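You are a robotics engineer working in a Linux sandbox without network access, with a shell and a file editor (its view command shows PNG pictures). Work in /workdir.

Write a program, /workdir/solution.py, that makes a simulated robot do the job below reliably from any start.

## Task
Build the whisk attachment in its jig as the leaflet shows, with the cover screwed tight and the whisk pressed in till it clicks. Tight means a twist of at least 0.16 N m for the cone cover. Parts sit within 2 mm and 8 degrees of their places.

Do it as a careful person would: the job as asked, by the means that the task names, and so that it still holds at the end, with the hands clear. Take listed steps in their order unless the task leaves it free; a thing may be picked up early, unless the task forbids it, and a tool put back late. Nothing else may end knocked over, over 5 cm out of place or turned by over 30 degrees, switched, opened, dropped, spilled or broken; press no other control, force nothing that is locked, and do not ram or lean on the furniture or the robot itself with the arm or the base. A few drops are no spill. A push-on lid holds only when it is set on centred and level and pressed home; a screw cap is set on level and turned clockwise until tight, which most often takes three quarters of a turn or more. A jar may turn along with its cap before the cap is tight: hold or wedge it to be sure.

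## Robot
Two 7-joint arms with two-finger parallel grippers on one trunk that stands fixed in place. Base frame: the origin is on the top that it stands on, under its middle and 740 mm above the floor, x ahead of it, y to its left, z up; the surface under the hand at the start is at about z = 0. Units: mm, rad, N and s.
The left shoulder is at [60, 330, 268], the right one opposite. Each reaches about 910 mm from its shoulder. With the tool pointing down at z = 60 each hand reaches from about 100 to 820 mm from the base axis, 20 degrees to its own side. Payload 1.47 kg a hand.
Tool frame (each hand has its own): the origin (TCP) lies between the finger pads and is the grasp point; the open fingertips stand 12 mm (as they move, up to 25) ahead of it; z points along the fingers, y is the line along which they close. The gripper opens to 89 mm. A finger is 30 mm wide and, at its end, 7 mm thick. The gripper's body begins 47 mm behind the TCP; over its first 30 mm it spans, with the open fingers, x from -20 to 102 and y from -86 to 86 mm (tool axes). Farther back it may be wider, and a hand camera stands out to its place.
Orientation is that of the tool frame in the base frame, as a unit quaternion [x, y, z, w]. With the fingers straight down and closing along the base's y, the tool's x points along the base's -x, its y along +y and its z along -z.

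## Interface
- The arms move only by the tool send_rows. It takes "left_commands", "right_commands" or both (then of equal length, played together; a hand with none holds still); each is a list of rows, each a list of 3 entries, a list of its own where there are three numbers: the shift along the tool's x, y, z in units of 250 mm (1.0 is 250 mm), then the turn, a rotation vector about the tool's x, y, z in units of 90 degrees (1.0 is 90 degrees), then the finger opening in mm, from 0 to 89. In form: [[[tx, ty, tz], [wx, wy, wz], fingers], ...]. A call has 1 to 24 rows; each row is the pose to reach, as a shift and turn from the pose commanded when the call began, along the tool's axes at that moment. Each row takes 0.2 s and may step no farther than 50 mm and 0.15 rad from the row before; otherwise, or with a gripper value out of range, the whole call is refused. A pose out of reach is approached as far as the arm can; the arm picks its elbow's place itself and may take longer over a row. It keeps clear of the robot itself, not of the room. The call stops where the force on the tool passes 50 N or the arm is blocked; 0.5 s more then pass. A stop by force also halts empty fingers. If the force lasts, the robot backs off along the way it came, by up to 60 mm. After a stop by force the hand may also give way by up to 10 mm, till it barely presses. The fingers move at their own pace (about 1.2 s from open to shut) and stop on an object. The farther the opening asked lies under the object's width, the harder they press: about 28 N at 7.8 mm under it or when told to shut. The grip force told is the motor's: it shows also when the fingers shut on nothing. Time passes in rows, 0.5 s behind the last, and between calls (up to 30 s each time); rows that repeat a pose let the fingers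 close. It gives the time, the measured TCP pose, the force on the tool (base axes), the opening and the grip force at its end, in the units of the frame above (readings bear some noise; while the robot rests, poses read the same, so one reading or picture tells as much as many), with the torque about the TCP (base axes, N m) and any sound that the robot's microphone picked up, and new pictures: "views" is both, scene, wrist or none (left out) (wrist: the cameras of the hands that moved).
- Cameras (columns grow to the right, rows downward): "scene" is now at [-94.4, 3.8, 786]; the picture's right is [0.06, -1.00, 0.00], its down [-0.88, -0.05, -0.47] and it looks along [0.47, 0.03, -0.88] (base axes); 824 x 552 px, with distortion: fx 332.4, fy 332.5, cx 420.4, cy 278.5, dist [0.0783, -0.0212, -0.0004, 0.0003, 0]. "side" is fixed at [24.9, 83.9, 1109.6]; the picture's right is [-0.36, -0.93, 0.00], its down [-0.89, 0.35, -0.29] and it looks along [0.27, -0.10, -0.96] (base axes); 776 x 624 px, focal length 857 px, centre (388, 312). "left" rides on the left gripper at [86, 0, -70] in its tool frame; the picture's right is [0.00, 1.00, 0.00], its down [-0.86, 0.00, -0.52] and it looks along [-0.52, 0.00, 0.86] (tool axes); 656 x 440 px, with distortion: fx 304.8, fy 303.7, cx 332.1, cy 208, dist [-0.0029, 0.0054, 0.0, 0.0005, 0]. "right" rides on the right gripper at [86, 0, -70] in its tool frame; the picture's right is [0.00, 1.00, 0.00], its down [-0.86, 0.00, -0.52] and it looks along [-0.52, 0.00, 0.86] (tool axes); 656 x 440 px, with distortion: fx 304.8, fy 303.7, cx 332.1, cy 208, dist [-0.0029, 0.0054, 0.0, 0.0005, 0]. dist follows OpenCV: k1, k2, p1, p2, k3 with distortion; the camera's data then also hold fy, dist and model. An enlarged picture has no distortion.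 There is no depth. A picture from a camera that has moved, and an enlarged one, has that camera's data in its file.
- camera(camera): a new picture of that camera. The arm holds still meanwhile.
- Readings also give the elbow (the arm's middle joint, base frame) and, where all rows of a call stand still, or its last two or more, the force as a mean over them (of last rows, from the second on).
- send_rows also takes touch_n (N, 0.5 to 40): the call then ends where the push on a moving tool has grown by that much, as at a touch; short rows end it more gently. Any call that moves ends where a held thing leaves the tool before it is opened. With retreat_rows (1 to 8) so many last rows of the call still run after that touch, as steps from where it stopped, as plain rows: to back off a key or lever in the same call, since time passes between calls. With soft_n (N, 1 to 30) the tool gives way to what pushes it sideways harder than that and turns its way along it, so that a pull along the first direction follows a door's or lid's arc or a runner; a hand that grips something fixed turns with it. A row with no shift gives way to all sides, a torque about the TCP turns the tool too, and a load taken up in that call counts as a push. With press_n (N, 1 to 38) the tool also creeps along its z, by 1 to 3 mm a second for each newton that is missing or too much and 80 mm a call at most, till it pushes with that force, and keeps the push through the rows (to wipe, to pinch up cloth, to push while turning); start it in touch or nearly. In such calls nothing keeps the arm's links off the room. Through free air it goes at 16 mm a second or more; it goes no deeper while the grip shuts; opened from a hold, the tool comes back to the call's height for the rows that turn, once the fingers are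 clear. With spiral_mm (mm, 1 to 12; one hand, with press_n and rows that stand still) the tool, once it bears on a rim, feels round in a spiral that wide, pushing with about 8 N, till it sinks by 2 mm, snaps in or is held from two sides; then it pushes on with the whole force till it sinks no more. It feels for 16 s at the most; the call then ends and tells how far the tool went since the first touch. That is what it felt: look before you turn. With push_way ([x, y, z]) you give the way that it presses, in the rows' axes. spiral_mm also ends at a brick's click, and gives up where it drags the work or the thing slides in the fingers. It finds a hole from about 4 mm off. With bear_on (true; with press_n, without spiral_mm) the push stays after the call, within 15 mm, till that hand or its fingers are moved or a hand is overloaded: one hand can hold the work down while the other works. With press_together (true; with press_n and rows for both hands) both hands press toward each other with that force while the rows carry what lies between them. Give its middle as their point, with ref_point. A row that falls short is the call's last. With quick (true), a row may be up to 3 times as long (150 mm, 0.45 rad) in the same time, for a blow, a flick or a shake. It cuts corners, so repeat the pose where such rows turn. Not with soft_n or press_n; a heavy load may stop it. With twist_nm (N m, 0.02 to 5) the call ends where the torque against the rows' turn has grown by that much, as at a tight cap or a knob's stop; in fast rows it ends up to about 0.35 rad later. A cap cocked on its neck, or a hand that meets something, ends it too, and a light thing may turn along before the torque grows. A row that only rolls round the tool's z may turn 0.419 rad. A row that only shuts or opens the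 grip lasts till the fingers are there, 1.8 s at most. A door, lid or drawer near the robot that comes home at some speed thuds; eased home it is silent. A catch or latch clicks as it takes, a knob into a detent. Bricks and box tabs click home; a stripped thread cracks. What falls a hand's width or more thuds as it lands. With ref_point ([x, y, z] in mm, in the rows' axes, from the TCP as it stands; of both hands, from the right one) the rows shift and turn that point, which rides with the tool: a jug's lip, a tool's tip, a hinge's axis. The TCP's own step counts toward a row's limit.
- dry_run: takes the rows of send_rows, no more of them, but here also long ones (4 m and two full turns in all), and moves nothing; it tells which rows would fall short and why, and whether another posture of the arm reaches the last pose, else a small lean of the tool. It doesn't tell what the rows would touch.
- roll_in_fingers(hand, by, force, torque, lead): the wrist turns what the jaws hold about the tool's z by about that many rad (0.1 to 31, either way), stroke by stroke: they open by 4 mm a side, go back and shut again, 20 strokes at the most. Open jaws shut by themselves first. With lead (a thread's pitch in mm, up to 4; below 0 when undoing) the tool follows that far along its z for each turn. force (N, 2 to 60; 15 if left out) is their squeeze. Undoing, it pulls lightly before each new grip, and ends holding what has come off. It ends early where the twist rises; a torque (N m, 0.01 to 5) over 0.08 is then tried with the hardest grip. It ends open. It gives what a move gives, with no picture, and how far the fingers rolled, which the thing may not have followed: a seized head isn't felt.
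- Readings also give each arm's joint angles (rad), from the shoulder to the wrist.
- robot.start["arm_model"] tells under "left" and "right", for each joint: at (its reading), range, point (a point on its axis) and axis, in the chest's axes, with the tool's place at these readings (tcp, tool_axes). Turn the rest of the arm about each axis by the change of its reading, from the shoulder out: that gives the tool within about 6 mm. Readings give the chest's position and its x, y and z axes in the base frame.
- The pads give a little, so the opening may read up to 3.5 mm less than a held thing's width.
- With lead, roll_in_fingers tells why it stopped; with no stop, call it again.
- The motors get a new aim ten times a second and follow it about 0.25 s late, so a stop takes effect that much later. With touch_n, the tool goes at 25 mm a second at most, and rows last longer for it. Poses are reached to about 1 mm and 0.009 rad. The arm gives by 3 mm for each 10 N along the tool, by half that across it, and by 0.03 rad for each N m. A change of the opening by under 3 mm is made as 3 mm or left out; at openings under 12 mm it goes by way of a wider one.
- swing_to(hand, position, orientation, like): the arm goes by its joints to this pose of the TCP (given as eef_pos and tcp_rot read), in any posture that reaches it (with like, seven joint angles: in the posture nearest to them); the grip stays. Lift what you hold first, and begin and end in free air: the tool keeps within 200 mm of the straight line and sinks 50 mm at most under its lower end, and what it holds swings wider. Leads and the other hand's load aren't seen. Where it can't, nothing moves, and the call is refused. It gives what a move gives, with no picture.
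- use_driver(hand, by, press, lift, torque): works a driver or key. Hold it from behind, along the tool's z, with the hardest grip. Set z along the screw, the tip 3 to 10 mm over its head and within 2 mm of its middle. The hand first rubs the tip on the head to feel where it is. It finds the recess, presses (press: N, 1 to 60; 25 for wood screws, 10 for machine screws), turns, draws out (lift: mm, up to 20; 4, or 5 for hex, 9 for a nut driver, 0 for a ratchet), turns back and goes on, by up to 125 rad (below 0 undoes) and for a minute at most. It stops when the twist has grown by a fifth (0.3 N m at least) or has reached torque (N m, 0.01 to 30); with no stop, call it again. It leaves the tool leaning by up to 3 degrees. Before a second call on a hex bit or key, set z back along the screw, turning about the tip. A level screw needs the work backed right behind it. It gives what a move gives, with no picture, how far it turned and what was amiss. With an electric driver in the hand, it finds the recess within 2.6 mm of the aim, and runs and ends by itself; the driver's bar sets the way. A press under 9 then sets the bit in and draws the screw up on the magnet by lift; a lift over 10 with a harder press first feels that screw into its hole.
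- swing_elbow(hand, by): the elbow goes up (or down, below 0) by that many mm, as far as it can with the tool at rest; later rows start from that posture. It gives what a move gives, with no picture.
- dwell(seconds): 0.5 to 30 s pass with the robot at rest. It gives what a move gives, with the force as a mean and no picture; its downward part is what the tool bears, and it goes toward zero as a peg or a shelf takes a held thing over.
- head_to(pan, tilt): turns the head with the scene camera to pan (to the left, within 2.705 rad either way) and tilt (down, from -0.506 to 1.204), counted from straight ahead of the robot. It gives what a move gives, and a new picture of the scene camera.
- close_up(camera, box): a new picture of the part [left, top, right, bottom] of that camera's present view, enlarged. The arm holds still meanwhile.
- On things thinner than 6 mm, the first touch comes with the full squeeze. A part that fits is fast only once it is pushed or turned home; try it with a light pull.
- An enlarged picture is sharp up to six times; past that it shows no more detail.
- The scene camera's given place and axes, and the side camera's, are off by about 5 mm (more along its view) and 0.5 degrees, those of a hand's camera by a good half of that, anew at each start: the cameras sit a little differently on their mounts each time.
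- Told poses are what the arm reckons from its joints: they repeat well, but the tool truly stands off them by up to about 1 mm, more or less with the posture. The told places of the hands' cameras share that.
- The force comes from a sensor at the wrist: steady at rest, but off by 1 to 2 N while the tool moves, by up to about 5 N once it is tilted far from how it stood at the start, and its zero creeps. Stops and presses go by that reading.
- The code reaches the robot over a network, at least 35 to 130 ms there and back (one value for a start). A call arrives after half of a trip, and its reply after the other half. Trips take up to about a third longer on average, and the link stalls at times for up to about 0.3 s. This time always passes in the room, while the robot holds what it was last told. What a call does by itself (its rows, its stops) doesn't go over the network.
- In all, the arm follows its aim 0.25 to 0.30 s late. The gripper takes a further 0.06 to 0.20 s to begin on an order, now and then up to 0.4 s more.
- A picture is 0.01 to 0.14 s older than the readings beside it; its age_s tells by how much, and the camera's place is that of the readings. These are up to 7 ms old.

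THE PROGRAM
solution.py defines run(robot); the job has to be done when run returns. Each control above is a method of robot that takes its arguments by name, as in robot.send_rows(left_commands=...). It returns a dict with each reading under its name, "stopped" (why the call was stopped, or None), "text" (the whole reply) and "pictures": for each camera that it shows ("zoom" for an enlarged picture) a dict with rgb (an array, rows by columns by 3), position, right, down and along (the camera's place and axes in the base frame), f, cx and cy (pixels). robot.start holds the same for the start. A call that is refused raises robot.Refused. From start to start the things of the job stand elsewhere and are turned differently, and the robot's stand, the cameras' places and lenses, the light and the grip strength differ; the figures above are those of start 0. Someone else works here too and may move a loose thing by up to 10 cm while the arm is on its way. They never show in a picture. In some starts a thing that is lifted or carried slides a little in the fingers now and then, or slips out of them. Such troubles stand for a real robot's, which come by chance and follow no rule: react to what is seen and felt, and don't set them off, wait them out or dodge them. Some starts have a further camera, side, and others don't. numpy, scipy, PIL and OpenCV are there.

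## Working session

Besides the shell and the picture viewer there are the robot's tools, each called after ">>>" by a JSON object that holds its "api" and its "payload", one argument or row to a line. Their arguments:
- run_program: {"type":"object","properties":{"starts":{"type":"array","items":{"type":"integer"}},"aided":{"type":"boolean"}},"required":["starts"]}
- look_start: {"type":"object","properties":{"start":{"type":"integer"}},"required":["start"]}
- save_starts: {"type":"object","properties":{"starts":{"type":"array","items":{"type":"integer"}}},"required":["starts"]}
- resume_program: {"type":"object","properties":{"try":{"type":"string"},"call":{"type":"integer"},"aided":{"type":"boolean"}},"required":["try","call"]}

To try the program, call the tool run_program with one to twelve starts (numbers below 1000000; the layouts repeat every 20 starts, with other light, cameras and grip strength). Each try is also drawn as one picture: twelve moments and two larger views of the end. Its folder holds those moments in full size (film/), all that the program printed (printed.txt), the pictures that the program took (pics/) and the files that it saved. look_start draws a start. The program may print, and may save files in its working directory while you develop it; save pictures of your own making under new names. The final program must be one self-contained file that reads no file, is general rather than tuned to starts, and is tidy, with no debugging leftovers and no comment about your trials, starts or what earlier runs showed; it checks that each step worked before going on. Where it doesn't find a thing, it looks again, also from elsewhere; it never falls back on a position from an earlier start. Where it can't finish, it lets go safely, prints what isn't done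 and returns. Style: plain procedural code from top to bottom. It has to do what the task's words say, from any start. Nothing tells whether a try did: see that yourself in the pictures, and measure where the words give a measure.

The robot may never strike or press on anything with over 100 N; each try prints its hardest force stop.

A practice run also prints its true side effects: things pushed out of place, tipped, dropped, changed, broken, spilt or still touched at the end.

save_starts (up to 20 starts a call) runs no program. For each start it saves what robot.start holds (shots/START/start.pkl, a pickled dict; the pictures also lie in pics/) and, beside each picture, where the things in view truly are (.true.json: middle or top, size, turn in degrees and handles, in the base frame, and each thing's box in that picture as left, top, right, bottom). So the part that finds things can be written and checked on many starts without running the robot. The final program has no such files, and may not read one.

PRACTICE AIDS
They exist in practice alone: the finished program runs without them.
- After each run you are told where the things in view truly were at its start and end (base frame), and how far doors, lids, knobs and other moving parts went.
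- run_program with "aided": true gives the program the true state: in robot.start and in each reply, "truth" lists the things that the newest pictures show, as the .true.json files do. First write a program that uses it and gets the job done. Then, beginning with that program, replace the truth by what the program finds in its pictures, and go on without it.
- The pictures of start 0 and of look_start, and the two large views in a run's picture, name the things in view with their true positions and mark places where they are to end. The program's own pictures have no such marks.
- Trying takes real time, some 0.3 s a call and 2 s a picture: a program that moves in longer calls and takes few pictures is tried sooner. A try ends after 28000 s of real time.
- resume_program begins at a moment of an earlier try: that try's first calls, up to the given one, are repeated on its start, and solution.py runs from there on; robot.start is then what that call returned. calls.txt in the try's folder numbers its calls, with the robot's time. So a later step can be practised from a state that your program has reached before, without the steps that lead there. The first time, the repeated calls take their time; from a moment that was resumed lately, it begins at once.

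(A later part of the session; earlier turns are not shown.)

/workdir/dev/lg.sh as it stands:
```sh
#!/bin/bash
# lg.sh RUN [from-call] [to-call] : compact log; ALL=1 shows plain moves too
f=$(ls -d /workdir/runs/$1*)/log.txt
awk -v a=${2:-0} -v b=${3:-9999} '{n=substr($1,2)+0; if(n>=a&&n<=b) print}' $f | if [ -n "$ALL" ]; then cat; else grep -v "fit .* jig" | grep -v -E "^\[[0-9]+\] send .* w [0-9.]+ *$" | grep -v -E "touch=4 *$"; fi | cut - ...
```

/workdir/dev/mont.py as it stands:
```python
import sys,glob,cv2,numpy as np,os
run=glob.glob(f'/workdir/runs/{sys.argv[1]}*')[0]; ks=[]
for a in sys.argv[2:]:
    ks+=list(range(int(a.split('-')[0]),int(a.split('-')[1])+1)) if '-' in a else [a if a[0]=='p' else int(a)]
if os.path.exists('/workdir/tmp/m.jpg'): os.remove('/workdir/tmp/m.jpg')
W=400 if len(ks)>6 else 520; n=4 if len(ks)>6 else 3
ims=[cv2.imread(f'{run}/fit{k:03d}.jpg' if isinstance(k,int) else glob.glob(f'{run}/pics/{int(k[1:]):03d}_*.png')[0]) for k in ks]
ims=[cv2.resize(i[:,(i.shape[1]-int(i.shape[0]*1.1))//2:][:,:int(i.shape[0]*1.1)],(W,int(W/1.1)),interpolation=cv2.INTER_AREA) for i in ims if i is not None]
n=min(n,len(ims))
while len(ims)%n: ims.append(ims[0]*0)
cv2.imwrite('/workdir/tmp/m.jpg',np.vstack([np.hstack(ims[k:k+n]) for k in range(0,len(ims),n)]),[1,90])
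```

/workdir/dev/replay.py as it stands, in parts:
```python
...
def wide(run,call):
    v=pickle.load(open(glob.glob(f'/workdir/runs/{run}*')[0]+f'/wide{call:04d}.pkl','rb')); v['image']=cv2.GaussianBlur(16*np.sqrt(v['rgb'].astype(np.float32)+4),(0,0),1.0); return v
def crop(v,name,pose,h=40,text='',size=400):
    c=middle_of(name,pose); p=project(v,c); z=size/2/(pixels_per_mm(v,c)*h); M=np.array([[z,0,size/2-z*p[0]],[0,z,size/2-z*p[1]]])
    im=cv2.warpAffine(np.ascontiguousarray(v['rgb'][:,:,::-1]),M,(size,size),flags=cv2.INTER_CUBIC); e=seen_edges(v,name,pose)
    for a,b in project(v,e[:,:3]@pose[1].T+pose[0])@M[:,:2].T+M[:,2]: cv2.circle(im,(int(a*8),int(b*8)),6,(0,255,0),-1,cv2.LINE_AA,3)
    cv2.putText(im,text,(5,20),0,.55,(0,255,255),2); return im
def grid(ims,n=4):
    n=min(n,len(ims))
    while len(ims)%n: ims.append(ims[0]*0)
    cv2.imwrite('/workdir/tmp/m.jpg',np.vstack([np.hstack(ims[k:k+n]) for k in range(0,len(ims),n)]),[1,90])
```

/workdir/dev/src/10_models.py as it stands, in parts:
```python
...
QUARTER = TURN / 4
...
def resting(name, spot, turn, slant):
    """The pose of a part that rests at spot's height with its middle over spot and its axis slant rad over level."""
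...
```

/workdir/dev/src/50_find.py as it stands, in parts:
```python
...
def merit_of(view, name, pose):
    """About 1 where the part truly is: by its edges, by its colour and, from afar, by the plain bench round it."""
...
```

View /workdir/tmp/m.jpg

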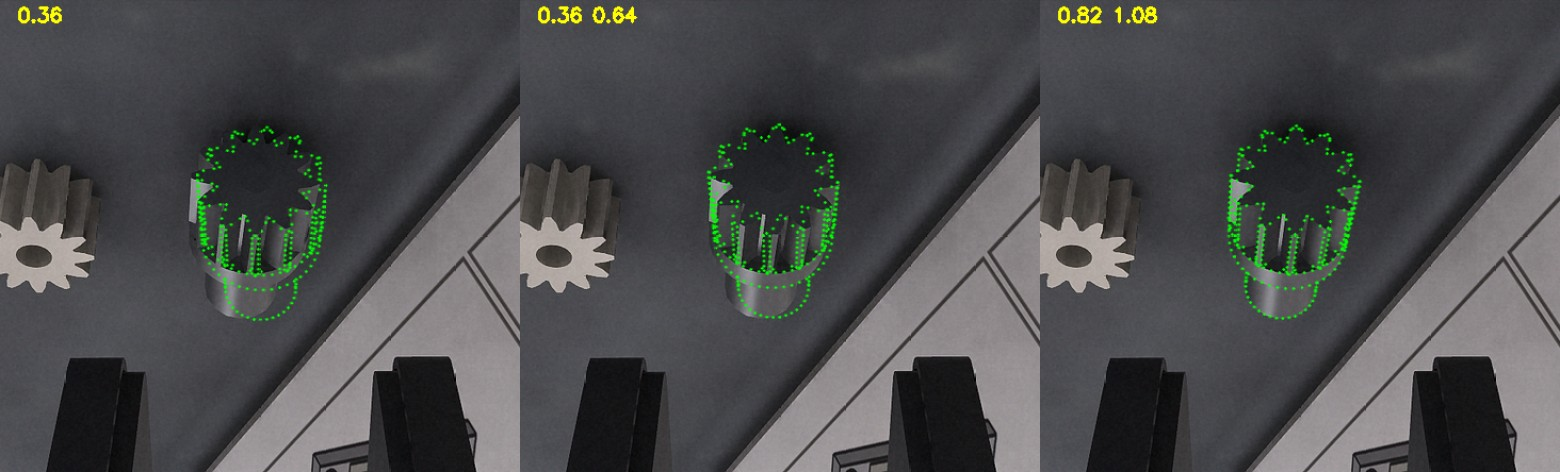

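```bash
cd /workdir; grep -E ">>|TROUBLE|NOTED|MARK" runs/044_start165/log.txt | cut -c1-200 | head -90
```

```text
[0] >> survey
[32] NOTED 17s whisk 316 -411 T83; cup 148 30; ring gear 252 -15; cover 231 -162; carrier 151 -128; sun pinion 335 -348; seal 303 20; bearing 338 -255; bush 228 176; spindle 638 -396; spacer 256 -324;
[32] >> take cup
[39] >> line_up left 0
[49] MARK 1 fitted
[49] >> take bush
[55] >> line_up left 0
[65] MARK 2 fitted
[65] >> take sun pinion
[72] >> line_up right 0
[82] MARK 3 fitted
[82] >> take carrier
[88] >> line_up right 0
[92] TROUBLE the carrier slipped out of the fingers
[92] MARK trouble
[92] >> survey
[104] NOTED 69s whisk 316 -411 T83; ring gear 252 -15; cover 231 -162; seal 303 20; bearing 338 -255; spindle 638 -396; spacer 256 -324; planet 438 -344; planet 453 -376; planet 519 -267 MISSING ['car
[104] >> sits_already carrier
[106] MARK 4 fitted
[106] >> take planet
[111] >> line_up right 0
[121] MARK 5 fitted
[121] >> take planet
[126] >> line_up right 0
[136] MARK 6 fitted
[136] >> take planet
[141] >> line_up right 0
[151] MARK 7 fitted
[151] >> take ring gear
[156] >> line_up right 0
[157] TROUBLE the ring gear slipped out of the fingers
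[157] MARK trouble
[157] >> survey
[169] NOTED 6s whisk 316 -411 T83; cover 231 -162; ring gear 337 -40; seal 303 20; bearing 338 -255; spindle 638 -396; spacer 256 -324 MISSING []
[169] >> take ring gear
[174] >> line_up right 0
[186] MARK 8 fitted
[186] >> take spindle
[191] >> line_up right 0
[201] MARK 9 fitted
[201] >> take spacer
[210] >> line_up left 0
[220] MARK 10 fitted
[220] >> take bearing
[227] >> line_up right 0
[237] MARK 11 fitted
[237] >> take cover
[243] >> line_up right 0
[253] MARK 12 fitted
[253] >> screw_cover
[273] MARK 12 fitted
[273] >> take seal
[280] >> line_up left 0
[290] >> press_seal left
[303] TROUBLE the seal slipped out of the fingers
[303] MARK trouble
[303] >> survey
[316] NOTED 16s whisk 316 -411 T83 MISSING ['seal']
[316] >> sits_already seal
[320] >> look_closely seal
[330] >> look_closely seal
[340] >> look_around seal
[350] NOTED 5s  MISSING ['seal']
[361] NOTED 6s  MISSING ['seal']
[371] NOTED 18s  MISSING ['seal']
[381] NOTED 17s  MISSING ['seal']
[390] NOTED 9s  MISSING ['seal']
[399] NOTED 7s  MISSING ['seal']
[408] NOTED 17s  MISSING ['seal']
[417] NOTED 7s  MISSING ['seal']
[417] >> take whisk
[423] >> put_down right
[430] MARK 12 fitted
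[430] >> survey
[442] NOTED 17s whisk 336 -401 T83 MISSING ['seal']
[442] >> sits_already seal
[447] >> look_closely seal
[457] >> look_closely seal
[467] >> look_around seal
[477] NOTED 4s  MISSING ['seal']
[488] NOTED 6s  MISSING ['seal']
[498] NOTED 17s  MISSING ['seal']
[508] NOTED 18s  MISSING ['seal']
[517] NOTED 10s  MISSING ['seal']
[526] NOTED 6s  MISSING ['seal']
[535] NOTED 15s  MISSING ['seal']
[544] NOTED 7s  MISSING ['seal']
[544] TROUBLE the seal is nowhere to be seen
[544] MARK trouble
```

```bash
cd /workdir; grep -E ">>|TROUBLE|NOTED|MARK" runs/044_start174/log.txt | cut -c1-260 | head -90
```

```text
[0] >> survey
[30] NOTED 59s whisk 412 -124 T83; cover 368 291; ring gear 243 341; spindle 243 119; cup 175 253; bush 180 59; bearing 99 -186; planet 196 -139; planet 159 -196; sun pinion 127 -9; seal 354 105; spacer 133 51; carrier 70 52 T92 MISSING ['planet']
[30] >> take cup
[38] >> put_down left
[46] MARK 0 fitted
[46] >> take cup
[51] >> line_up left 0
[61] MARK 1 fitted
[61] >> take bush
[67] >> line_up left 0
[77] MARK 2 fitted
[77] >> take sun pinion
[85] >> line_up right 0
[96] MARK 3 fitted
[96] >> take carrier
[109] >> line_up left 0
[120] MARK 4 fitted
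[120] >> take planet
[128] >> line_up right 0
[138] MARK 5 fitted
[138] >> take planet
[146] >> line_up left 0
[156] MARK 6 fitted
[156] >> survey
[168] NOTED 18s whisk 412 -124 T83; cover 368 291; ring gear 243 341; spindle 243 119; bearing 99 -186; spacer 133 51; seal 353 105 MISSING ['planet']
[168] >> look_around planet
[177] NOTED 7s  MISSING ['planet']
[188] NOTED 8s  MISSING ['planet']
[198] NOTED 31s  MISSING ['planet']
[207] NOTED 33s  MISSING ['planet']
[216] NOTED 7s  MISSING ['planet']
[225] NOTED 9s  MISSING ['planet']
[234] NOTED 15s planet 264 703 T89 MISSING []
[234] MARK 6 fitted
[234] >> take planet
[238] TROUBLE the planet isn't where it was seen
[238] MARK trouble
[238] >> survey
[251] NOTED 22s whisk 412 -124 T83; cover 368 291; ring gear 243 341; spindle 243 119; bearing 99 -186; spacer 133 51; seal 353 105 MISSING ['planet']
[251] >> look_around planet
[260] NOTED 10s  MISSING ['planet']
[271] NOTED 10s  MISSING ['planet']
[281] NOTED 26s  MISSING ['planet']
[291] NOTED 35s  MISSING ['planet']
[300] NOTED 8s  MISSING ['planet']
[309] NOTED 9s  MISSING ['planet']
[318] NOTED 17s  MISSING ['planet']
[327] NOTED 20s planet 247 -717 T92 MISSING []
[327] MARK 6 fitted
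[327] >> take planet
[333] TROUBLE the planet isn't where it was seen
[333] MARK trouble
[333] >> survey
[348] NOTED 22s whisk 412 -124 T83; cover 368 291; ring gear 243 341; spindle 243 119; bearing 99 -186; spacer 133 51; seal 353 105 MISSING ['planet']
[348] >> look_around planet
[357] NOTED 12s  MISSING ['planet']
[368] NOTED 13s  MISSING ['planet']
[378] NOTED 27s  MISSING ['planet']
[387] NOTED 32s  MISSING ['planet']
[396] NOTED 6s  MISSING ['planet']
[405] NOTED 12s  MISSING ['planet']
[414] NOTED 16s planet 258 702 T87 MISSING []
[414] MARK 6 fitted
[414] >> take planet
[418] TROUBLE the planet isn't where it was seen
[418] MARK trouble
[418] >> survey
[430] NOTED 21s whisk 412 -124 T83; cover 368 291; ring gear 243 341; spindle 243 119; bearing 99 -186; spacer 133 51; seal 353 105 MISSING ['planet']
[430] >> look_around planet
[439] NOTED 10s  MISSING ['planet']
[450] NOTED 7s  MISSING ['planet']
[460] NOTED 29s  MISSING ['planet']
[469] NOTED 30s  MISSING ['planet']
[478] NOTED 6s  MISSING ['planet']
[487] NOTED 9s  MISSING ['planet']
[496] NOTED 16s  MISSING ['planet']
[505] NOTED 15s  MISSING ['planet']
[505] >> take whisk
[512] >> put_down right
[519] MARK 6 fitted
[519] >> survey
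[532] NOTED 5s whisk 335 178 T83; cover 368 291; ring gear 243 341; spindle 243 119; bearing 99 -186; planet 391 21; spacer 133 51; seal 353 105 MISSING []
[532] >> take planet
[537] >> line_up left 0
[547] MARK 7 fitted
[547] >> take ring gear
[556] >> line_up right 0
[567] MARK 8 fitted
[567] >> take spindle
[573] >> line_up left 0
```

```bash
cd /workdir; ALL=1 W=200 dev/lg.sh 044_start165 280 322 | sed 's/ q .* g / g /' | awk '!/ (srch|fit) [0-9]/ || $NF>0.45'
```

```text
[280] send l 528.5 303.4 20.1 28.4 y19.6 l-0.2 F -0.5 -0.2 1.5 T 0.0 g 2.9 w 17.6  
[280] >> line_up left 0
[281] send l 531.8 443.7 -139.3 126.0 y21.0 l0.2 F 0.2 -0.2 -0.7 T -0.01 g 3.2 w 17.6  
[282] send l 533.0 442.4 -141.5 128.0 y21.1 l-0.2 F -0.2 -0.1 -0.4 T -0.01 g 3.0 w 17.6  
[283]   fit 88 seal 441.6 -140.9 99.8 y1.5 t0.9 s 0.86
[284]   fit 89 spindle 409.1 -154.3 47.3 y128.4 t0.0 s 0.91
[284]   fit 90 spindle 409.0 -154.3 47.4 y128.3 t0.0 s 0.91
[285] send l 536.2 410.3 -154.4 120.0 y21.1 l-0.2 F -0.1 -0.2 -0.1 T 0.0 g 3.0 w 17.6  
[286] send l 537.7 409.4 -155.4 113.2 y20.5 l-0.1 F -0.3 0.1 3.3 T -0.01 g 2.6 w 17.2 touch=7 
[287] send l 538.8 409.7 -155.3 111.1 y20.6 l0.2 F 0.0 -0.1 -0.4 T 0.0 g 3.3 w 17.6 press=8 spira=2 stopped in row 3 (left hand): the held thing left the tool; the comm
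[288] send l 540.0 409.7 -155.3 111.1 y20.6 l0.2 F -0.1 -0.1 -0.4 T 0.0 g 0.0 w 22.4  
[289] send l 540.9 409.8 -155.5 119.7 y20.6 l0.1 F -0.1 -0.2 -0.5 T -0.01 g 0.2 w 22.4  
[290] send l 541.9 409.7 -155.7 119.7 y20.5 l0.1 F -0.2 -0.2 -0.4 T -0.01 g 0.0 w 27.2  
[290] >> press_seal left
[291] send l 542.8 409.6 -155.6 125.8 y20.5 l-0.0 F 0.1 -0.3 -0.4 T -0.01 g 0.0 w 27.6  
[292] send l 544.2 409.3 -154.3 126.6 y20.5 l-0.0 F 0.0 -0.4 -0.6 T -0.01 g 0.0 w 14.4  
[293] send l 547.2 409.6 -154.7 113.0 y20.5 l0.2 F 0.0 0.2 0.7 T 0.0 g 0.6 w 14.8 touch=10 stopped in row 11 (left hand): TOUCH
[294] send l 548.3 409.4 -154.3 122.9 y20.5 l0.1 F 0.0 -0.1 -0.4 T -0.01 g 0.1 w 14.4  
[295] send l 549.7 409.4 -154.4 123.0 y20.5 l-0.0 F 0.2 -0.1 -0.5 T -0.01 g 0.1 w 30.4  
[296] send l 551.4 444.6 -141.6 127.8 y20.5 l0.1 F -0.2 0.1 -0.2 T -0.01 g 0.0 w 30.4  
[297]   srch 94 seal 411.7 -154.1 79.7 y-90.0 t21.2 s 0.66
[297]   srch 95 seal 407.3 -155.8 87.6 y-12.3 t100.3 s 0.47
[297]   srch 96 seal 412.7 -155.2 82.5 y-167.8 t40.2 s 0.62
[297]   fit 101 seal 410.0 -154.7 82.4 y-90.7 t20.8 s 0.87
[297]   fit 102 seal 409.9 -154.7 82.4 y-90.7 t20.8 s 0.88
[298] send l 558.0 416.3 -118.0 129.0 y77.9 l-0.1 F 0.1 -0.3 -0.5 T -0.01 g 0.0 w 30.4  
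[300] send l 561.0 411.5 -156.5 128.5 y20.6 l-0.1 F 0.0 -0.1 -0.3 T 0.0 g 0.1 w 27.2  
[301] send l 562.6 410.8 -156.5 109.6 y20.7 l0.3 F 0.1 -0.2 -0.5 T -0.01 g 0.0 w 27.2 touch=3 
[302] send l 564.1 410.6 -156.6 109.6 y20.7 l0.3 F 0.0 -0.2 -0.6 T 0.0 g 4.5 w 20.4  
[303] send l 565.5 410.9 -156.1 125.9 y20.7 l0.2 F -0.1 -0.2 -0.6 T -0.01 g 0.2 w 18.4  stopped in row 4 (left hand): the held thing left the tool; the commanded pose i
[303] TROUBLE the seal slipped out of the fingers
[303] MARK trouble
[303] >> survey
[304] send l 570.6 421.5 383.1 277.7 y62.8 l-0.2 F 0.1 0.0 -0.2 T 0.0 g 0.0 w 18.4  
[305] send l 572.4 329.8 459.9 319.7 y74.5 l0.2 F 0.1 0.3 -0.4 T 0.0 g 0.0 w 18.4  
[306] swin l 575.0 330.1 460.1 319.8 y74.6 l0.1 F 0.0 -0.2 -0.5 T -0.01 g 0.1 w 18.4  
[307] swin r 576.6 329.8 -460.1 319.8 y-74.5 l0.2 F -0.1 -0.6 0.3 T 0.01 g 0.1 w 67.6  
[308] head r 577.7 330.0 -460.0 320.2 y-74.5 l0.2 F 0.0 -0.7 0.3 T 0.01 g 0.1 w 67.6 pan=0.0 tilt=1.09 
[315] swin l 582.1 330.4 459.6 319.8 y74.3 l-0.1 F -0.2 -0.4 -0.3 T 0.0 g 0.0 w 18.4  
[316] swin r 584.3 329.5 -460.2 319.9 y-74.3 l-0.1 F 0.1 -0.7 0.5 T 0.0 g 0.1 w 67.6  
[316] NOTED 16s whisk 316 -411 T83 MISSING ['seal']
[316] >> sits_already seal
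[317] send r 604.0 435.8 -182.6 128.8 y-48.5 l0.2 F 0.2 -0.7 0.3 T 0.01 g 0.0 w 88.8  
[318]   srch 108 seal 410.8 -155.1 79.8 y-84.3 t21.2 s 0.7
[318]   srch 109 seal 407.7 -152.4 87.8 y-56.1 t102.6 s 0.48
[318]   fit 115 seal 409.6 -154.0 83.0 y-84.6 t22.6 s 0.84
[318]   fit 116 seal 409.6 -154.0 83.0 y-84.6 t22.6 s 0.84
[319] send r 610.7 399.3 -191.0 127.7 y-105.4 l-0.1 F 0.2 -0.7 0.1 T 0.0 g 0.1 w 88.8  
[320] >> look_closely seal
[321] send r 614.5 442.5 -193.5 150.2 y-48.7 l-0.2 F 0.1 -0.4 0.3 T 0.01 g 0.1 w 88.8  
[322]   fit 156 seal 397.8 -193.9 4.0 y-147.3 t44.0 s 0.47
[322]   fit 157 seal 397.7 -192.9 6.6 y-142.3 t55.8 s 0.57
[322]   fit 158 seal 398.2 -193.2 5.7 y-143.3 t58.9 s 0.62
[322]   fit 159 seal 386.3 -179.1 16.2 y-137.4 t48.9 s 0.49
[322]   fit 160 seal 386.3 -178.9 16.2 y-136.6 t50.0 s 0.48
```

```bash
cd /workdir; python dev/mont.py 044_start165 88 102 116 p299 p319 p284
```

```text
Traceback (most recent call last):
  File "/workdir/dev/mont.py", line 7, in <module>
    ims=[cv2.imread(f'{run}/fit{k:03d}.jpg' if isinstance(k,int) else glob.glob(f'{run}/pics/{int(k[1:]):03d}_*.png')[0]) for k in ks]
                                                                      ~~~~~~~~~~~~~~~~~~~~~~~~~~~~~~~~~~~~~~~~~~~~~~~^^^
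IndexError: list index out of range
```

View /workdir/tmp/m.jpg

```text
The path /workdir/tmp/m.jpg does not exist. Please provide a valid path.
```

```bash
cd /workdir; ls runs/044_start165/pics | grep png | sed -n 50,75p; python dev/mont.py 044_start165 88 102 116
```

```text
159_zoom.png
162_zoom.png
167_zoom.png
168_zoom.png
176_zoom.png
178_zoom.png
187_scene.png
188_zoom.png
189_zoom.png
190_zoom.png
191_zoom.png
192_zoom.png
193_zoom.png
198_zoom.png
204_zoom.png
205_zoom.png
214_zoom.png
216_zoom.png
221_zoom.png
223_zoom.png
230_zoom.png
237_zoom.png
242_zoom.png
243_zoom.png
250_zoom.png
255_zoom.png
```

View /workdir/tmp/m.jpg

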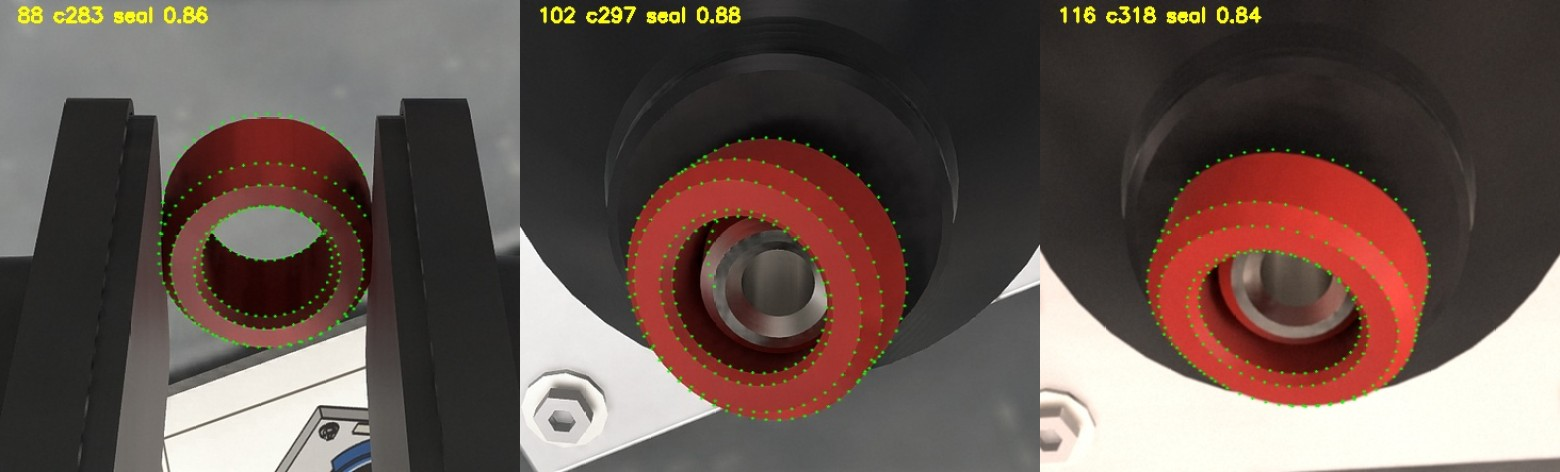

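```bash
cd /workdir; cat dev/x10.py; for d in runs/044_start*; do echo $d; awk '/>> take seal/{p=1} />> take whisk|>> survey/{p=0} p' $d/log.txt | sed 's/ q .* g / g /' | grep -E "touch=7|spira|touch=10|fit [0-9]+ seal|TROUB" | awk '!/ (srch|fit) [0-9]/ || $NF>0.6' | cut -c1-170; done
```

```text
def resumed(robot):
    global line_up
    state.setdefault("last had", {}); state.setdefault("untouched", False)
    for h in SIDE: state[h]["out of reach"] = []
    part = PARTS["seal"]; real = line_up; offs = []
    def line_up(robot, hand, turned):
        seated = real(robot, hand, turned)
        if offs:
            seated[:2] += spin(seated[3])[:2, :2] @ offs.pop()
            move(robot, hand, [np.r_[seated[:2], here(hand)[2], seated[3:]]], rest=2)
        return seated
    for off in ((0,0),(-1.5, 1.5),(0,0),(0, 2.2),(0,0),(1.2,0),(-1.2,0),(0,-1.2),(2.5,0)):
        L('OFFSET', *off); offs.append(off)
        for k in range(5):
            if len(state['fitted']) == 13: break
            try: next_step(robot)
            except Trouble: state['surveyed'] = False
        else: return
        found = state['fitted'].pop()['pose']
        hand = min(SIDE, key=lambda hand: np.linalg.norm(here(hand)[:2] - state["jig"][0][:2]))
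        pose = np.r_[found[0][:2], part["seat"] + 2 + tip_reach(21), here(hand)[3], 0]
        move(robot, hand, [raised(pose, 25)], 30, rest=2)
        move(robot, hand, [pose], step=4, touch_n=3)
        grip(robot, hand, 'seal', (np.r_[found[0][:2], part["seat"]], found[1]), 2, 21)
        move(robot, hand, [raised(here(hand), 22)], step=3)
        try: put_down(robot, hand)
        except Trouble: state['surveyed'] = False
runs/044_start160
[258]   fit 90 seal 413.6 -35.0 98.4 y4.2 t0.2 s 0.81
[261] send l 470.8 380.5 -49.4 110.8 y25.2 l0.2 F -0.6 -0.1 -0.3 T 0.0 g 1.8 w 19.1 touch=7 stopped in row 4 (left hand): TOUCH
[267] send l 479.0 380.7 -49.2 109.2 y25.2 l-0.0 F -2.1 1.6 5.4 T -0.01 g 0.8 w 14.4 touch=10 
[271]   fit 93 seal 380.6 -48.7 76.1 y3.9 t0.5 s 0.88
runs/044_start161
[277]   fit 88 seal 413.1 34.9 99.2 y-3.2 t0.2 s 0.79
[280] send r 497.8 379.8 51.5 111.7 y-25.5 l0.2 F 0.4 -0.8 0.0 T 0.0 g 3.6 w 18.0 touch=7 stopped in row 4 (right hand): the held thing left the tool; the commanded pose 
[281] send r 500.7 380.3 51.4 101.7 y-25.4 l0.2 F 0.1 -0.5 0.5 T 0.0 g 3.4 w 20.0 press=8 spira=2 the right tool went since the first touch: [0.1, -0.5, -8.9] | stopped i
[287] send r 508.9 379.9 51.4 112.0 y-25.5 l0.0 F 0.4 -0.7 0.1 T 0.0 g 1.6 w 14.4 touch=10 stopped in row 10 (right hand): TOUCH
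[291]   fit 101 seal 380.7 50.8 83.7 y61.6 t41.1 s 0.81
[291]   fit 102 seal 380.7 50.8 83.7 y61.6 t41.2 s 0.82
[299]   fit 105 seal 394.7 18.8 101.1 y114.9 t42.1 s 0.64
[299] TROUBLE the seal has tipped in the fingers
[327]   fit 111 seal 411.8 35.8 100.4 y8.4 t1.3 s 0.7
[330] send r 577.5 378.9 51.2 110.8 y-25.1 l0.3 F 0.4 -0.9 1.7 T 0.0 g 1.6 w 18.8 touch=7 
[336] send r 584.9 380.1 51.6 116.1 y-25.1 l0.1 F -0.3 -1.1 1.1 T -0.01 g 1.2 w 15.2 touch=10 stopped in row 9 (right hand): TOUCH
[340]   fit 122 seal 380.2 50.7 82.9 y139.2 t24.9 s 0.84
[340]   fit 123 seal 380.3 50.9 83.1 y138.7 t25.3 s 0.87
[340]   fit 124 seal 380.4 51.0 83.2 y158.0 t26.6 s 0.88
[340]   fit 125 seal 380.3 51.0 83.2 y157.9 t26.2 s 0.88
[348] TROUBLE the seal has tipped in the fingers
[375]   fit 134 seal 407.6 71.3 100.9 y0.6 t0.6 s 0.79
[378] send l 651.2 379.0 49.3 110.0 y33.8 l0.0 F 1.0 0.4 0.4 T 0.01 g 1.3 w 19.2 touch=7 
[384] send l 659.1 379.0 49.8 109.0 y33.8 l-0.0 F -1.1 2.0 6.1 T 0.02 g 0.4 w 14.4 touch=10 
[388]   fit 137 seal 379.3 50.3 76.3 y0.6 t0.3 s 0.93
runs/044_start162
[284]   fit 97 seal 410.7 15.0 98.0 y3.3 t1.0 s 0.79
[287] send l 490.5 382.1 -0.2 109.9 y29.1 l-0.0 F 0.2 0.4 0.5 T 0.0 g 4.5 w 19.2 touch=7 
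[293] send l 498.0 380.1 -1.3 109.7 y29.1 l-0.1 F -1.5 2.4 6.1 T 0.02 g 1.4 w 15.2 touch=10 
[297]   fit 100 seal 381.0 -0.9 75.9 y3.1 t0.5 s 0.93
runs/044_start163
[334]   fit 105 seal 314.4 12.4 97.8 y6.6 t0.2 s 0.79
[337] send l 616.1 280.9 0.3 110.5 y18.9 l-0.0 F 0.4 0.3 1.2 T 0.01 g 1.1 w 19.2 touch=7 
[343] send l 624.9 279.6 0.3 109.2 y19.5 l-0.0 F -0.7 1.8 5.5 T 0.01 g 0.3 w 14.4 touch=10 
[347]   fit 108 seal 280.3 0.2 76.1 y6.6 t0.4 s 0.88
runs/044_start164
runs/044_start165
[283]   fit 88 seal 441.6 -140.9 99.8 y1.5 t0.9 s 0.86
[286] send l 537.7 409.4 -155.4 113.2 y20.5 l-0.1 F -0.3 0.1 3.3 T -0.01 g 2.6 w 17.2 touch=7 
[287] send l 538.8 409.7 -155.3 111.1 y20.6 l0.2 F 0.0 -0.1 -0.4 T 0.0 g 3.3 w 17.6 press=8 spira=2 stopped in row 3 (left hand): the held thing left the tool; the comman
[293] send l 547.2 409.6 -154.7 113.0 y20.5 l0.2 F 0.0 0.2 0.7 T 0.0 g 0.6 w 14.8 touch=10 stopped in row 11 (left hand): TOUCH
[297]   fit 101 seal 410.0 -154.7 82.4 y-90.7 t20.8 s 0.87
[297]   fit 102 seal 409.9 -154.7 82.4 y-90.7 t20.8 s 0.88
[303] TROUBLE the seal slipped out of the fingers
runs/044_start167
[329]   fit 104 seal 361.6 -12.9 98.5 y5.6 t1.0 s 0.65
[332] send r 604.6 328.6 0.8 109.2 y-24.2 l-0.2 F 0.0 0.1 0.5 T -0.02 g 2.2 w 20.0 touch=7 
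[338] send r 612.5 330.0 0.9 109.2 y-24.1 l-0.4 F -1.9 -0.8 4.4 T -0.01 g 0.1 w 14.1 touch=10 
[342]   fit 111 seal 330.0 1.6 75.9 y5.4 t0.8 s 0.92
runs/044_start170
[257] TROUBLE the seal isn't to be seen in the fingers
[284]   fit 93 seal 412.3 15.8 99.2 y-5.7 t0.7 s 0.65
[287] send l 484.8 381.1 -0.6 112.3 y29.2 l-0.1 F 0.8 -0.2 1.2 T 0.01 g 1.4 w 19.2 touch=7 
[288] send l 503.6 380.5 -0.6 101.4 y28.2 l-0.3 F 2.4 0.4 5.7 T -0.04 g 15.5 w 21.3 press=8 spira=2 the left tool went since the first touch: [-0.3, -0.3, 0.0]
[294] send l 512.3 380.6 -0.8 109.3 y28.7 l0.4 F -1.0 1.0 5.0 T 0.01 g 0.9 w 14.3 touch=10 
[298]   fit 100 seal 379.4 -0.5 76.1 y-6.8 t0.4 s 0.92
runs/044_start171
[266]   fit 88 seal 413.4 -35.4 99.0 y6.5 t0.2 s 0.78
[269] send l 455.9 380.4 -51.1 110.2 y25.0 l-0.0 F -0.6 -0.3 1.2 T 0.01 g 1.2 w 19.1 touch=7 
[275] send l 463.7 381.0 -51.3 109.7 y25.0 l-0.0 F -2.1 1.3 5.9 T 0.01 g 0.7 w 14.1 touch=10 
[279]   fit 91 seal 381.3 -51.0 75.6 y6.2 t0.5 s 0.85
runs/044_start174
[678]   fit 104 seal 314.1 13.2 99.9 y2.6 t0.8 s 0.69
[681] send l 1639.2 282.0 0.2 111.7 y19.1 l0.1 F 0.2 1.0 2.6 T -0.02 g 1.3 w 19.2 touch=7 
[687] send l 1647.6 280.2 0.8 108.2 y19.1 l0.2 F -0.4 1.1 3.7 T -0.02 g 0.0 w 13.9 touch=10 
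[691]   fit 107 seal 281.0 0.2 76.0 y2.7 t0.5 s 0.93
runs/044_start175
[250]   fit 87 seal 414.2 -33.6 98.2 y-4.1 t0.7 s 0.76
[253] send l 462.0 381.1 -49.8 110.2 y25.2 l0.2 F 0.4 -0.5 0.3 T 0.01 g 1.7 w 19.6 touch=7 
[259] send l 470.3 381.3 -49.8 109.0 y25.2 l0.2 F -1.4 1.0 5.8 T 0.0 g 0.4 w 14.8 touch=10 
[263]   fit 90 seal 381.2 -49.7 76.2 y-4.5 t0.3 s 0.96
runs/044_start178
[253]   fit 87 seal 411.2 16.8 97.6 y7.6 t0.9 s 0.87
[256] send l 444.8 379.7 0.2 110.4 y29.4 l-0.1 F 0.1 -0.3 1.2 T 0.0 g 1.4 w 19.6 touch=7 
[262] send l 452.9 379.4 0.3 108.9 y29.4 l-0.2 F -1.1 0.7 3.7 T 0.0 g 0.5 w 14.5 touch=10 
[266]   fit 90 seal 380.5 -0.1 75.6 y7.8 t0.6 s 0.87
```

```bash
cd /workdir; export OMP_NUM_THREADS=1; python - <<'E'
import cv2,numpy as np
exec(open('dev/replay.py').read())
ims=[]
for run,c in (('044_start174',234),('044_start174',327),('044_start174',414),('044_start164',167),('044_start164',259)):
    w=wide(run,c); t=w['state']['loose'][-1]
    ims.append(crop(w,t['name'],t['pose'],60,f"{run[-3:]} {c} {merit_of(w,t['name'],t['pose']):.2f}"))
w=wide('044_start174',168)
ims.append(crop(w,'planet',resting('planet',np.array([391,21,0.]),0,QUARTER),60,'true planet'))
for run,c,name,xy in (('034_start144',144,'carrier',None),):
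    pass
grid(ims,3)
E
grep -E ">>|TROUBLE|NOTED" runs/044_start163/log.txt | cut -c1-230 | grep -B3 -A4 TROUB; grep -E ">>|TROUBLE|NOTED" runs/044_start170/log.txt | cut -c1-230 | grep -B3 -A4 TROUB
```

```text
[147] >> take planet
[154] >> line_up right 0
[164] >> take ring gear
[169] TROUBLE the ring gear isn't where it was seen
[169] >> survey
[181] NOTED 4s whisk 209 -99 T83; cover 97 53; spindle 256 155; ring gear 355 232; bearing 136 -261; spacer 383 -15; seal 379 298 MISSING []
[181] >> take ring gear
[187] >> line_up left 0
--
[245] >> take bearing
[251] >> line_up right 0
[262] >> take cover
[273] TROUBLE the fingers didn't shut on the cover
[273] >> survey
[286] NOTED 2s whisk 210 -103 T83; cover 97 53; seal 379 298 MISSING []
[286] >> take cover
[293] >> line_up left 0
[227] >> screw_cover
[249] >> take seal
[255] >> line_up left 0
[257] TROUBLE the seal isn't to be seen in the fingers
[257] >> put_down left
[263] >> survey
[276] NOTED 1s whisk 322 -91 T83; seal 371 326 MISSING []
[276] >> take seal
```

View /workdir/tmp/m.jpg

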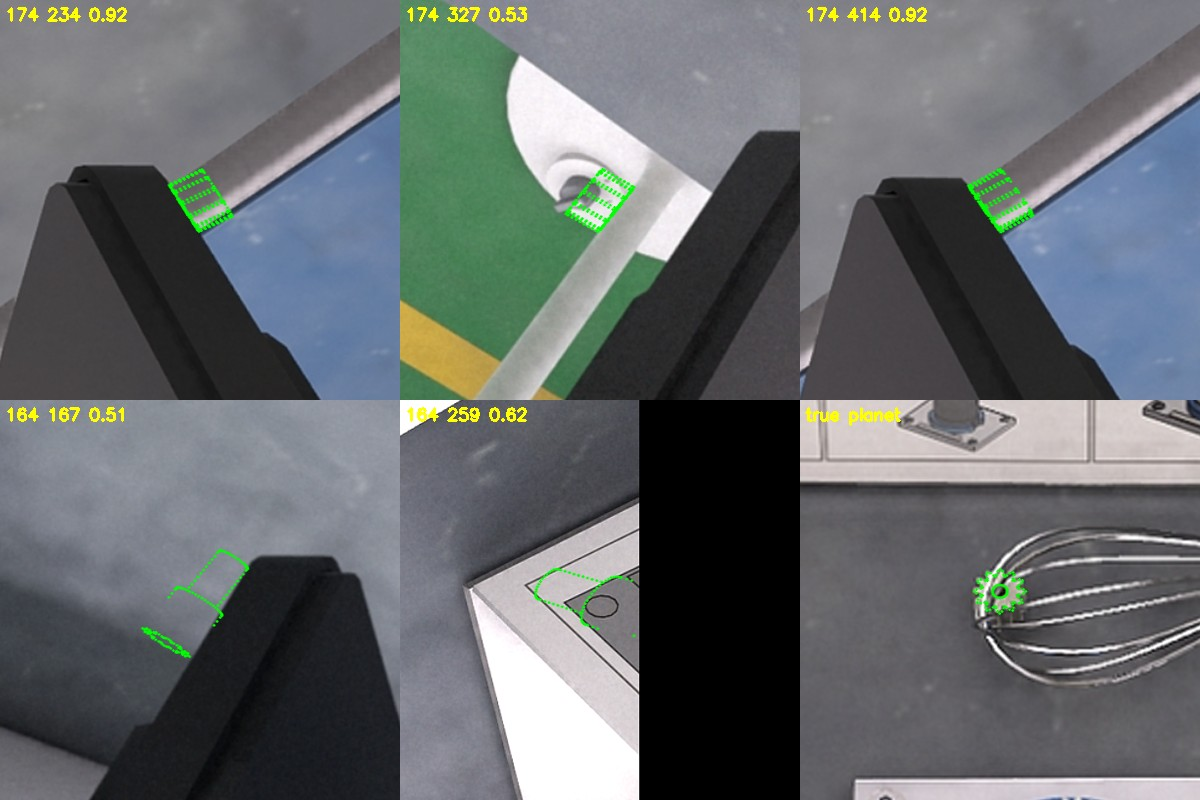

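```bash
cd /workdir; ALL=1 W=200 dev/lg.sh 044_start163 262 294 | sed 's/ q .* g / g /' | awk '!/ (srch|fit) [0-9]/ || $NF>0.45'; ALL=1 W=200 dev/lg.sh 044_start170 249 258 | sed 's/ q .* g / g /'; ALL=1 W=200 dev/lg.sh 044_start163 164 169 | sed 's/ q .* g / g /'; grep NOTED runs/044_start163/log.txt | head -1
```

```text
[262]   fit 86 bearing 282.2 1.6 62.5 y-1.6 t0.3 s 0.84
[262] MARK 11 fitted
[262] >> take cover
[263] send r 466.2 329.5 -460.5 319.7 y-74.2 l0.2 F -0.2 -0.2 0.1 T 0.01 g 0.2 w 31.6  
[264] dry every row is in reach
[265] send l 471.4 252.7 119.5 167.0 y151.1 l0.2 F 0.6 0.5 0.1 T 0.0 g 0.0 w 72.0  
[266] send l 474.7 96.9 53.4 95.0 y-172.7 l-0.1 F 0.4 0.3 0.4 T 0.0 g 0.2 w 72.0  
[267]   srch 87 cover 97.8 53.3 -0.1 y0.0 t0.0 s 0.9
[268] send l 476.2 97.6 54.4 64.6 y-172.2 l-0.1 F 0.3 0.5 0.2 T 0.0 g 0.1 w 72.0  
[269] send l 478.4 97.6 53.3 50.2 y-172.2 l-0.1 F 0.4 0.1 0.0 T 0.01 g 0.0 w 72.0 touch=4 left hand out of reach, approached as far as the arm can: row 4 (row 4: the arm
[270] send l 480.1 97.9 53.5 54.9 y-172.5 l-0.0 F -0.3 2.9 12.7 T -0.05 g 25.2 w 46.4  
[271] send l 481.7 97.9 53.4 55.3 y-172.7 l0.1 F 0.3 0.4 0.5 T 0.0 g 0.0 w 50.4  
[272] send l 482.6 98.1 53.3 58.8 y-172.7 l0.1 F 0.5 0.3 0.1 T 0.0 g 0.2 w 50.4  
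[273] send l 483.8 98.0 53.3 58.7 y-172.7 l0.3 F 0.5 0.4 0.0 T 0.0 g 0.0 w 55.6  
[273] TROUBLE the fingers didn't shut on the cover
[273] MARK trouble
[273] >> survey
[274] send l 489.1 345.1 267.2 225.7 y114.7 l0.1 F 0.0 -0.2 -0.1 T 0.0 g 0.0 w 55.6  
[275] send l 492.1 329.7 460.2 319.8 y74.5 l-0.3 F 0.5 0.3 0.4 T 0.01 g 0.0 w 55.6  
[276] swin l 494.9 330.3 460.1 320.2 y74.7 l0.0 F 0.4 0.0 0.3 T 0.01 g 0.1 w 55.6  
[277] swin r 496.1 330.0 -460.3 320.2 y-74.1 l0.1 F -0.1 0.0 0.3 T 0.01 g 0.1 w 31.6  
[278] head r 497.2 329.8 -460.3 320.2 y-74.7 l0.2 F -0.3 -0.1 0.2 T 0.01 g 0.1 w 31.6 pan=0.0 tilt=1.09 
[285] swin l 501.7 329.9 460.4 319.7 y74.4 l0.1 F 0.1 0.4 0.7 T 0.0 g 0.1 w 55.6  
[286] swin r 504.0 329.6 -460.2 319.9 y-74.3 l-0.1 F 0.1 -0.2 0.3 T 0.02 g 0.1 w 31.6  
[286] NOTED 2s whisk 210 -103 T83; cover 97 53; seal 379 298 MISSING []
[286] >> take cover
[287] dry every row is in reach
[288] send l 513.0 251.5 119.5 166.6 y150.9 l-0.1 F 0.5 0.3 0.4 T 0.0 g 0.0 w 72.5  
[289] send l 516.2 96.7 53.3 95.1 y-172.3 l-0.4 F 0.4 0.1 0.3 T 0.01 g 0.0 w 72.5  
[290]   srch 88 cover 97.7 53.0 -0.1 y0.0 t0.1 s 0.89
[290]   fit 97 cover 97.7 53.0 -0.1 y0.0 t0.1 s 0.91
[290]   fit 98 cover 97.7 53.0 -0.1 y0.0 t0.1 s 0.91
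[291] send l 519.5 97.7 53.4 65.4 y-172.3 l0.1 F 0.4 0.4 0.4 T 0.01 g 0.0 w 72.5  
[292] send l 522.3 97.9 52.3 33.0 y-172.4 l-0.1 F 0.3 0.0 0.5 T 0.0 g 0.0 w 72.5 touch=4 
[293] send l 524.5 98.1 52.2 32.6 y-172.7 l0.0 F 0.0 0.3 0.4 T 0.01 g 27.5 w 58.8  
[293] >> line_up left 0
[294] send l 529.7 253.9 9.7 131.9 y65.5 l0.1 F 0.5 0.7 0.4 T -0.01 g 27.2 w 58.8  
[249]   fit 85 cover 380.9 -0.4 23.0 y0.0 t0.8 s 0.87
[249] MARK 12 fitted
[249] >> take seal
[250] send l 431.7 355.0 343.9 104.7 y27.9 l0.0 F 0.4 -0.4 0.1 T 0.0 g 0.0 w 34.3  
[251] send l 433.3 348.2 355.8 56.7 y22.8 l0.2 F 0.7 -0.1 -0.1 T 0.0 g 0.1 w 34.3  
[252]   srch 86 seal 351.1 355.0 0.0 y-0.0 t0.0 s 1.04
[253] send l 434.4 351.3 354.8 37.2 y22.8 l0.2 F 1.1 0.3 -0.4 T 0.01 g 0.1 w 34.3  
[254] send l 435.4 351.3 354.9 27.2 y23.3 l-0.2 F 0.5 -0.2 -0.7 T 0.0 g 0.0 w 34.3 touch=4 
[255] send l 436.9 351.5 354.8 28.3 y23.3 l-0.2 F 0.5 -0.1 0.8 T 0.0 g 0.5 w 19.2  
[255] >> line_up left 0
[256] send l 441.3 410.8 16.5 126.4 y29.1 l0.1 F 0.7 -0.1 -0.6 T 0.0 g 0.0 w 18.5  
[257]   fit 87 seal 411.3 16.6 98.1 y5.8 t0.4 s 0.15
[257]   fit 88 seal 411.9 16.8 98.2 y5.8 t11.1 s 0.13
[257]   fit 89 seal 411.6 16.5 98.2 y5.8 t11.8 s 0.14
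[257]   fit 90 seal 411.4 12.0 98.5 y5.9 t25.2 s 0.07
[257]   fit 91 seal 413.7 17.6 98.6 y5.8 t26.4 s 0.2
[257] TROUBLE the seal isn't to be seen in the fingers
[257] MARK trouble
[257] >> put_down left
[258] send l 442.4 410.8 16.5 126.5 y29.1 l0.1 F 0.5 0.1 -0.5 T 0.0 g 0.1 w 18.5  
[164]   fit 56 planet 287.0 -10.9 37.1 y32.9 t0.4 s 0.87
[164] MARK 7 fitted
[164] >> take ring gear
[165] send r 297.3 327.9 -461.2 319.3 y-74.7 l0.1 F 0.0 0.1 0.2 T 0.0 g 0.0 w 22.1  
[166] send r 298.2 330.3 -459.3 320.1 y-74.6 l0.2 F -0.3 -0.5 0.1 T 0.0 g 0.0 w 22.1  
[167] dry every row is in reach
[168] send l 302.6 290.5 235.5 62.9 y13.8 l-0.0 F 0.4 0.2 0.1 T 0.01 g 0.0 w 60.8  
[169]   srch 57 ring gear 310.6 225.6 -0.0 y8.3 t0.0 s -0.24
[169]   srch 58 ring gear 309.2 222.0 4.9 y86.2 t12.0 s -0.19
[169]   srch 59 ring gear 313.6 216.4 26.3 y133.0 t100.3 s 0.28
[169]   fit 60 ring gear 312.3 215.9 28.0 y133.1 t102.1 s 0.24
[169]   fit 61 ring gear 312.1 215.8 28.3 y133.3 t102.3 s 0.25
[169] TROUBLE the ring gear isn't where it was seen
[169] MARK trouble
[169] >> survey
[31] NOTED 13s whisk 247 60 T87; cover 97 53; cup 149 207; spindle 256 155; carrier 272 -147; ring gear 291 236; bearing 136 -261; planet 200 41; planet 338 119; planet 215 -174; seal 379 298; spacer 383 -15; bush 357 205; sun pinion 187 -11 MISSING []
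```

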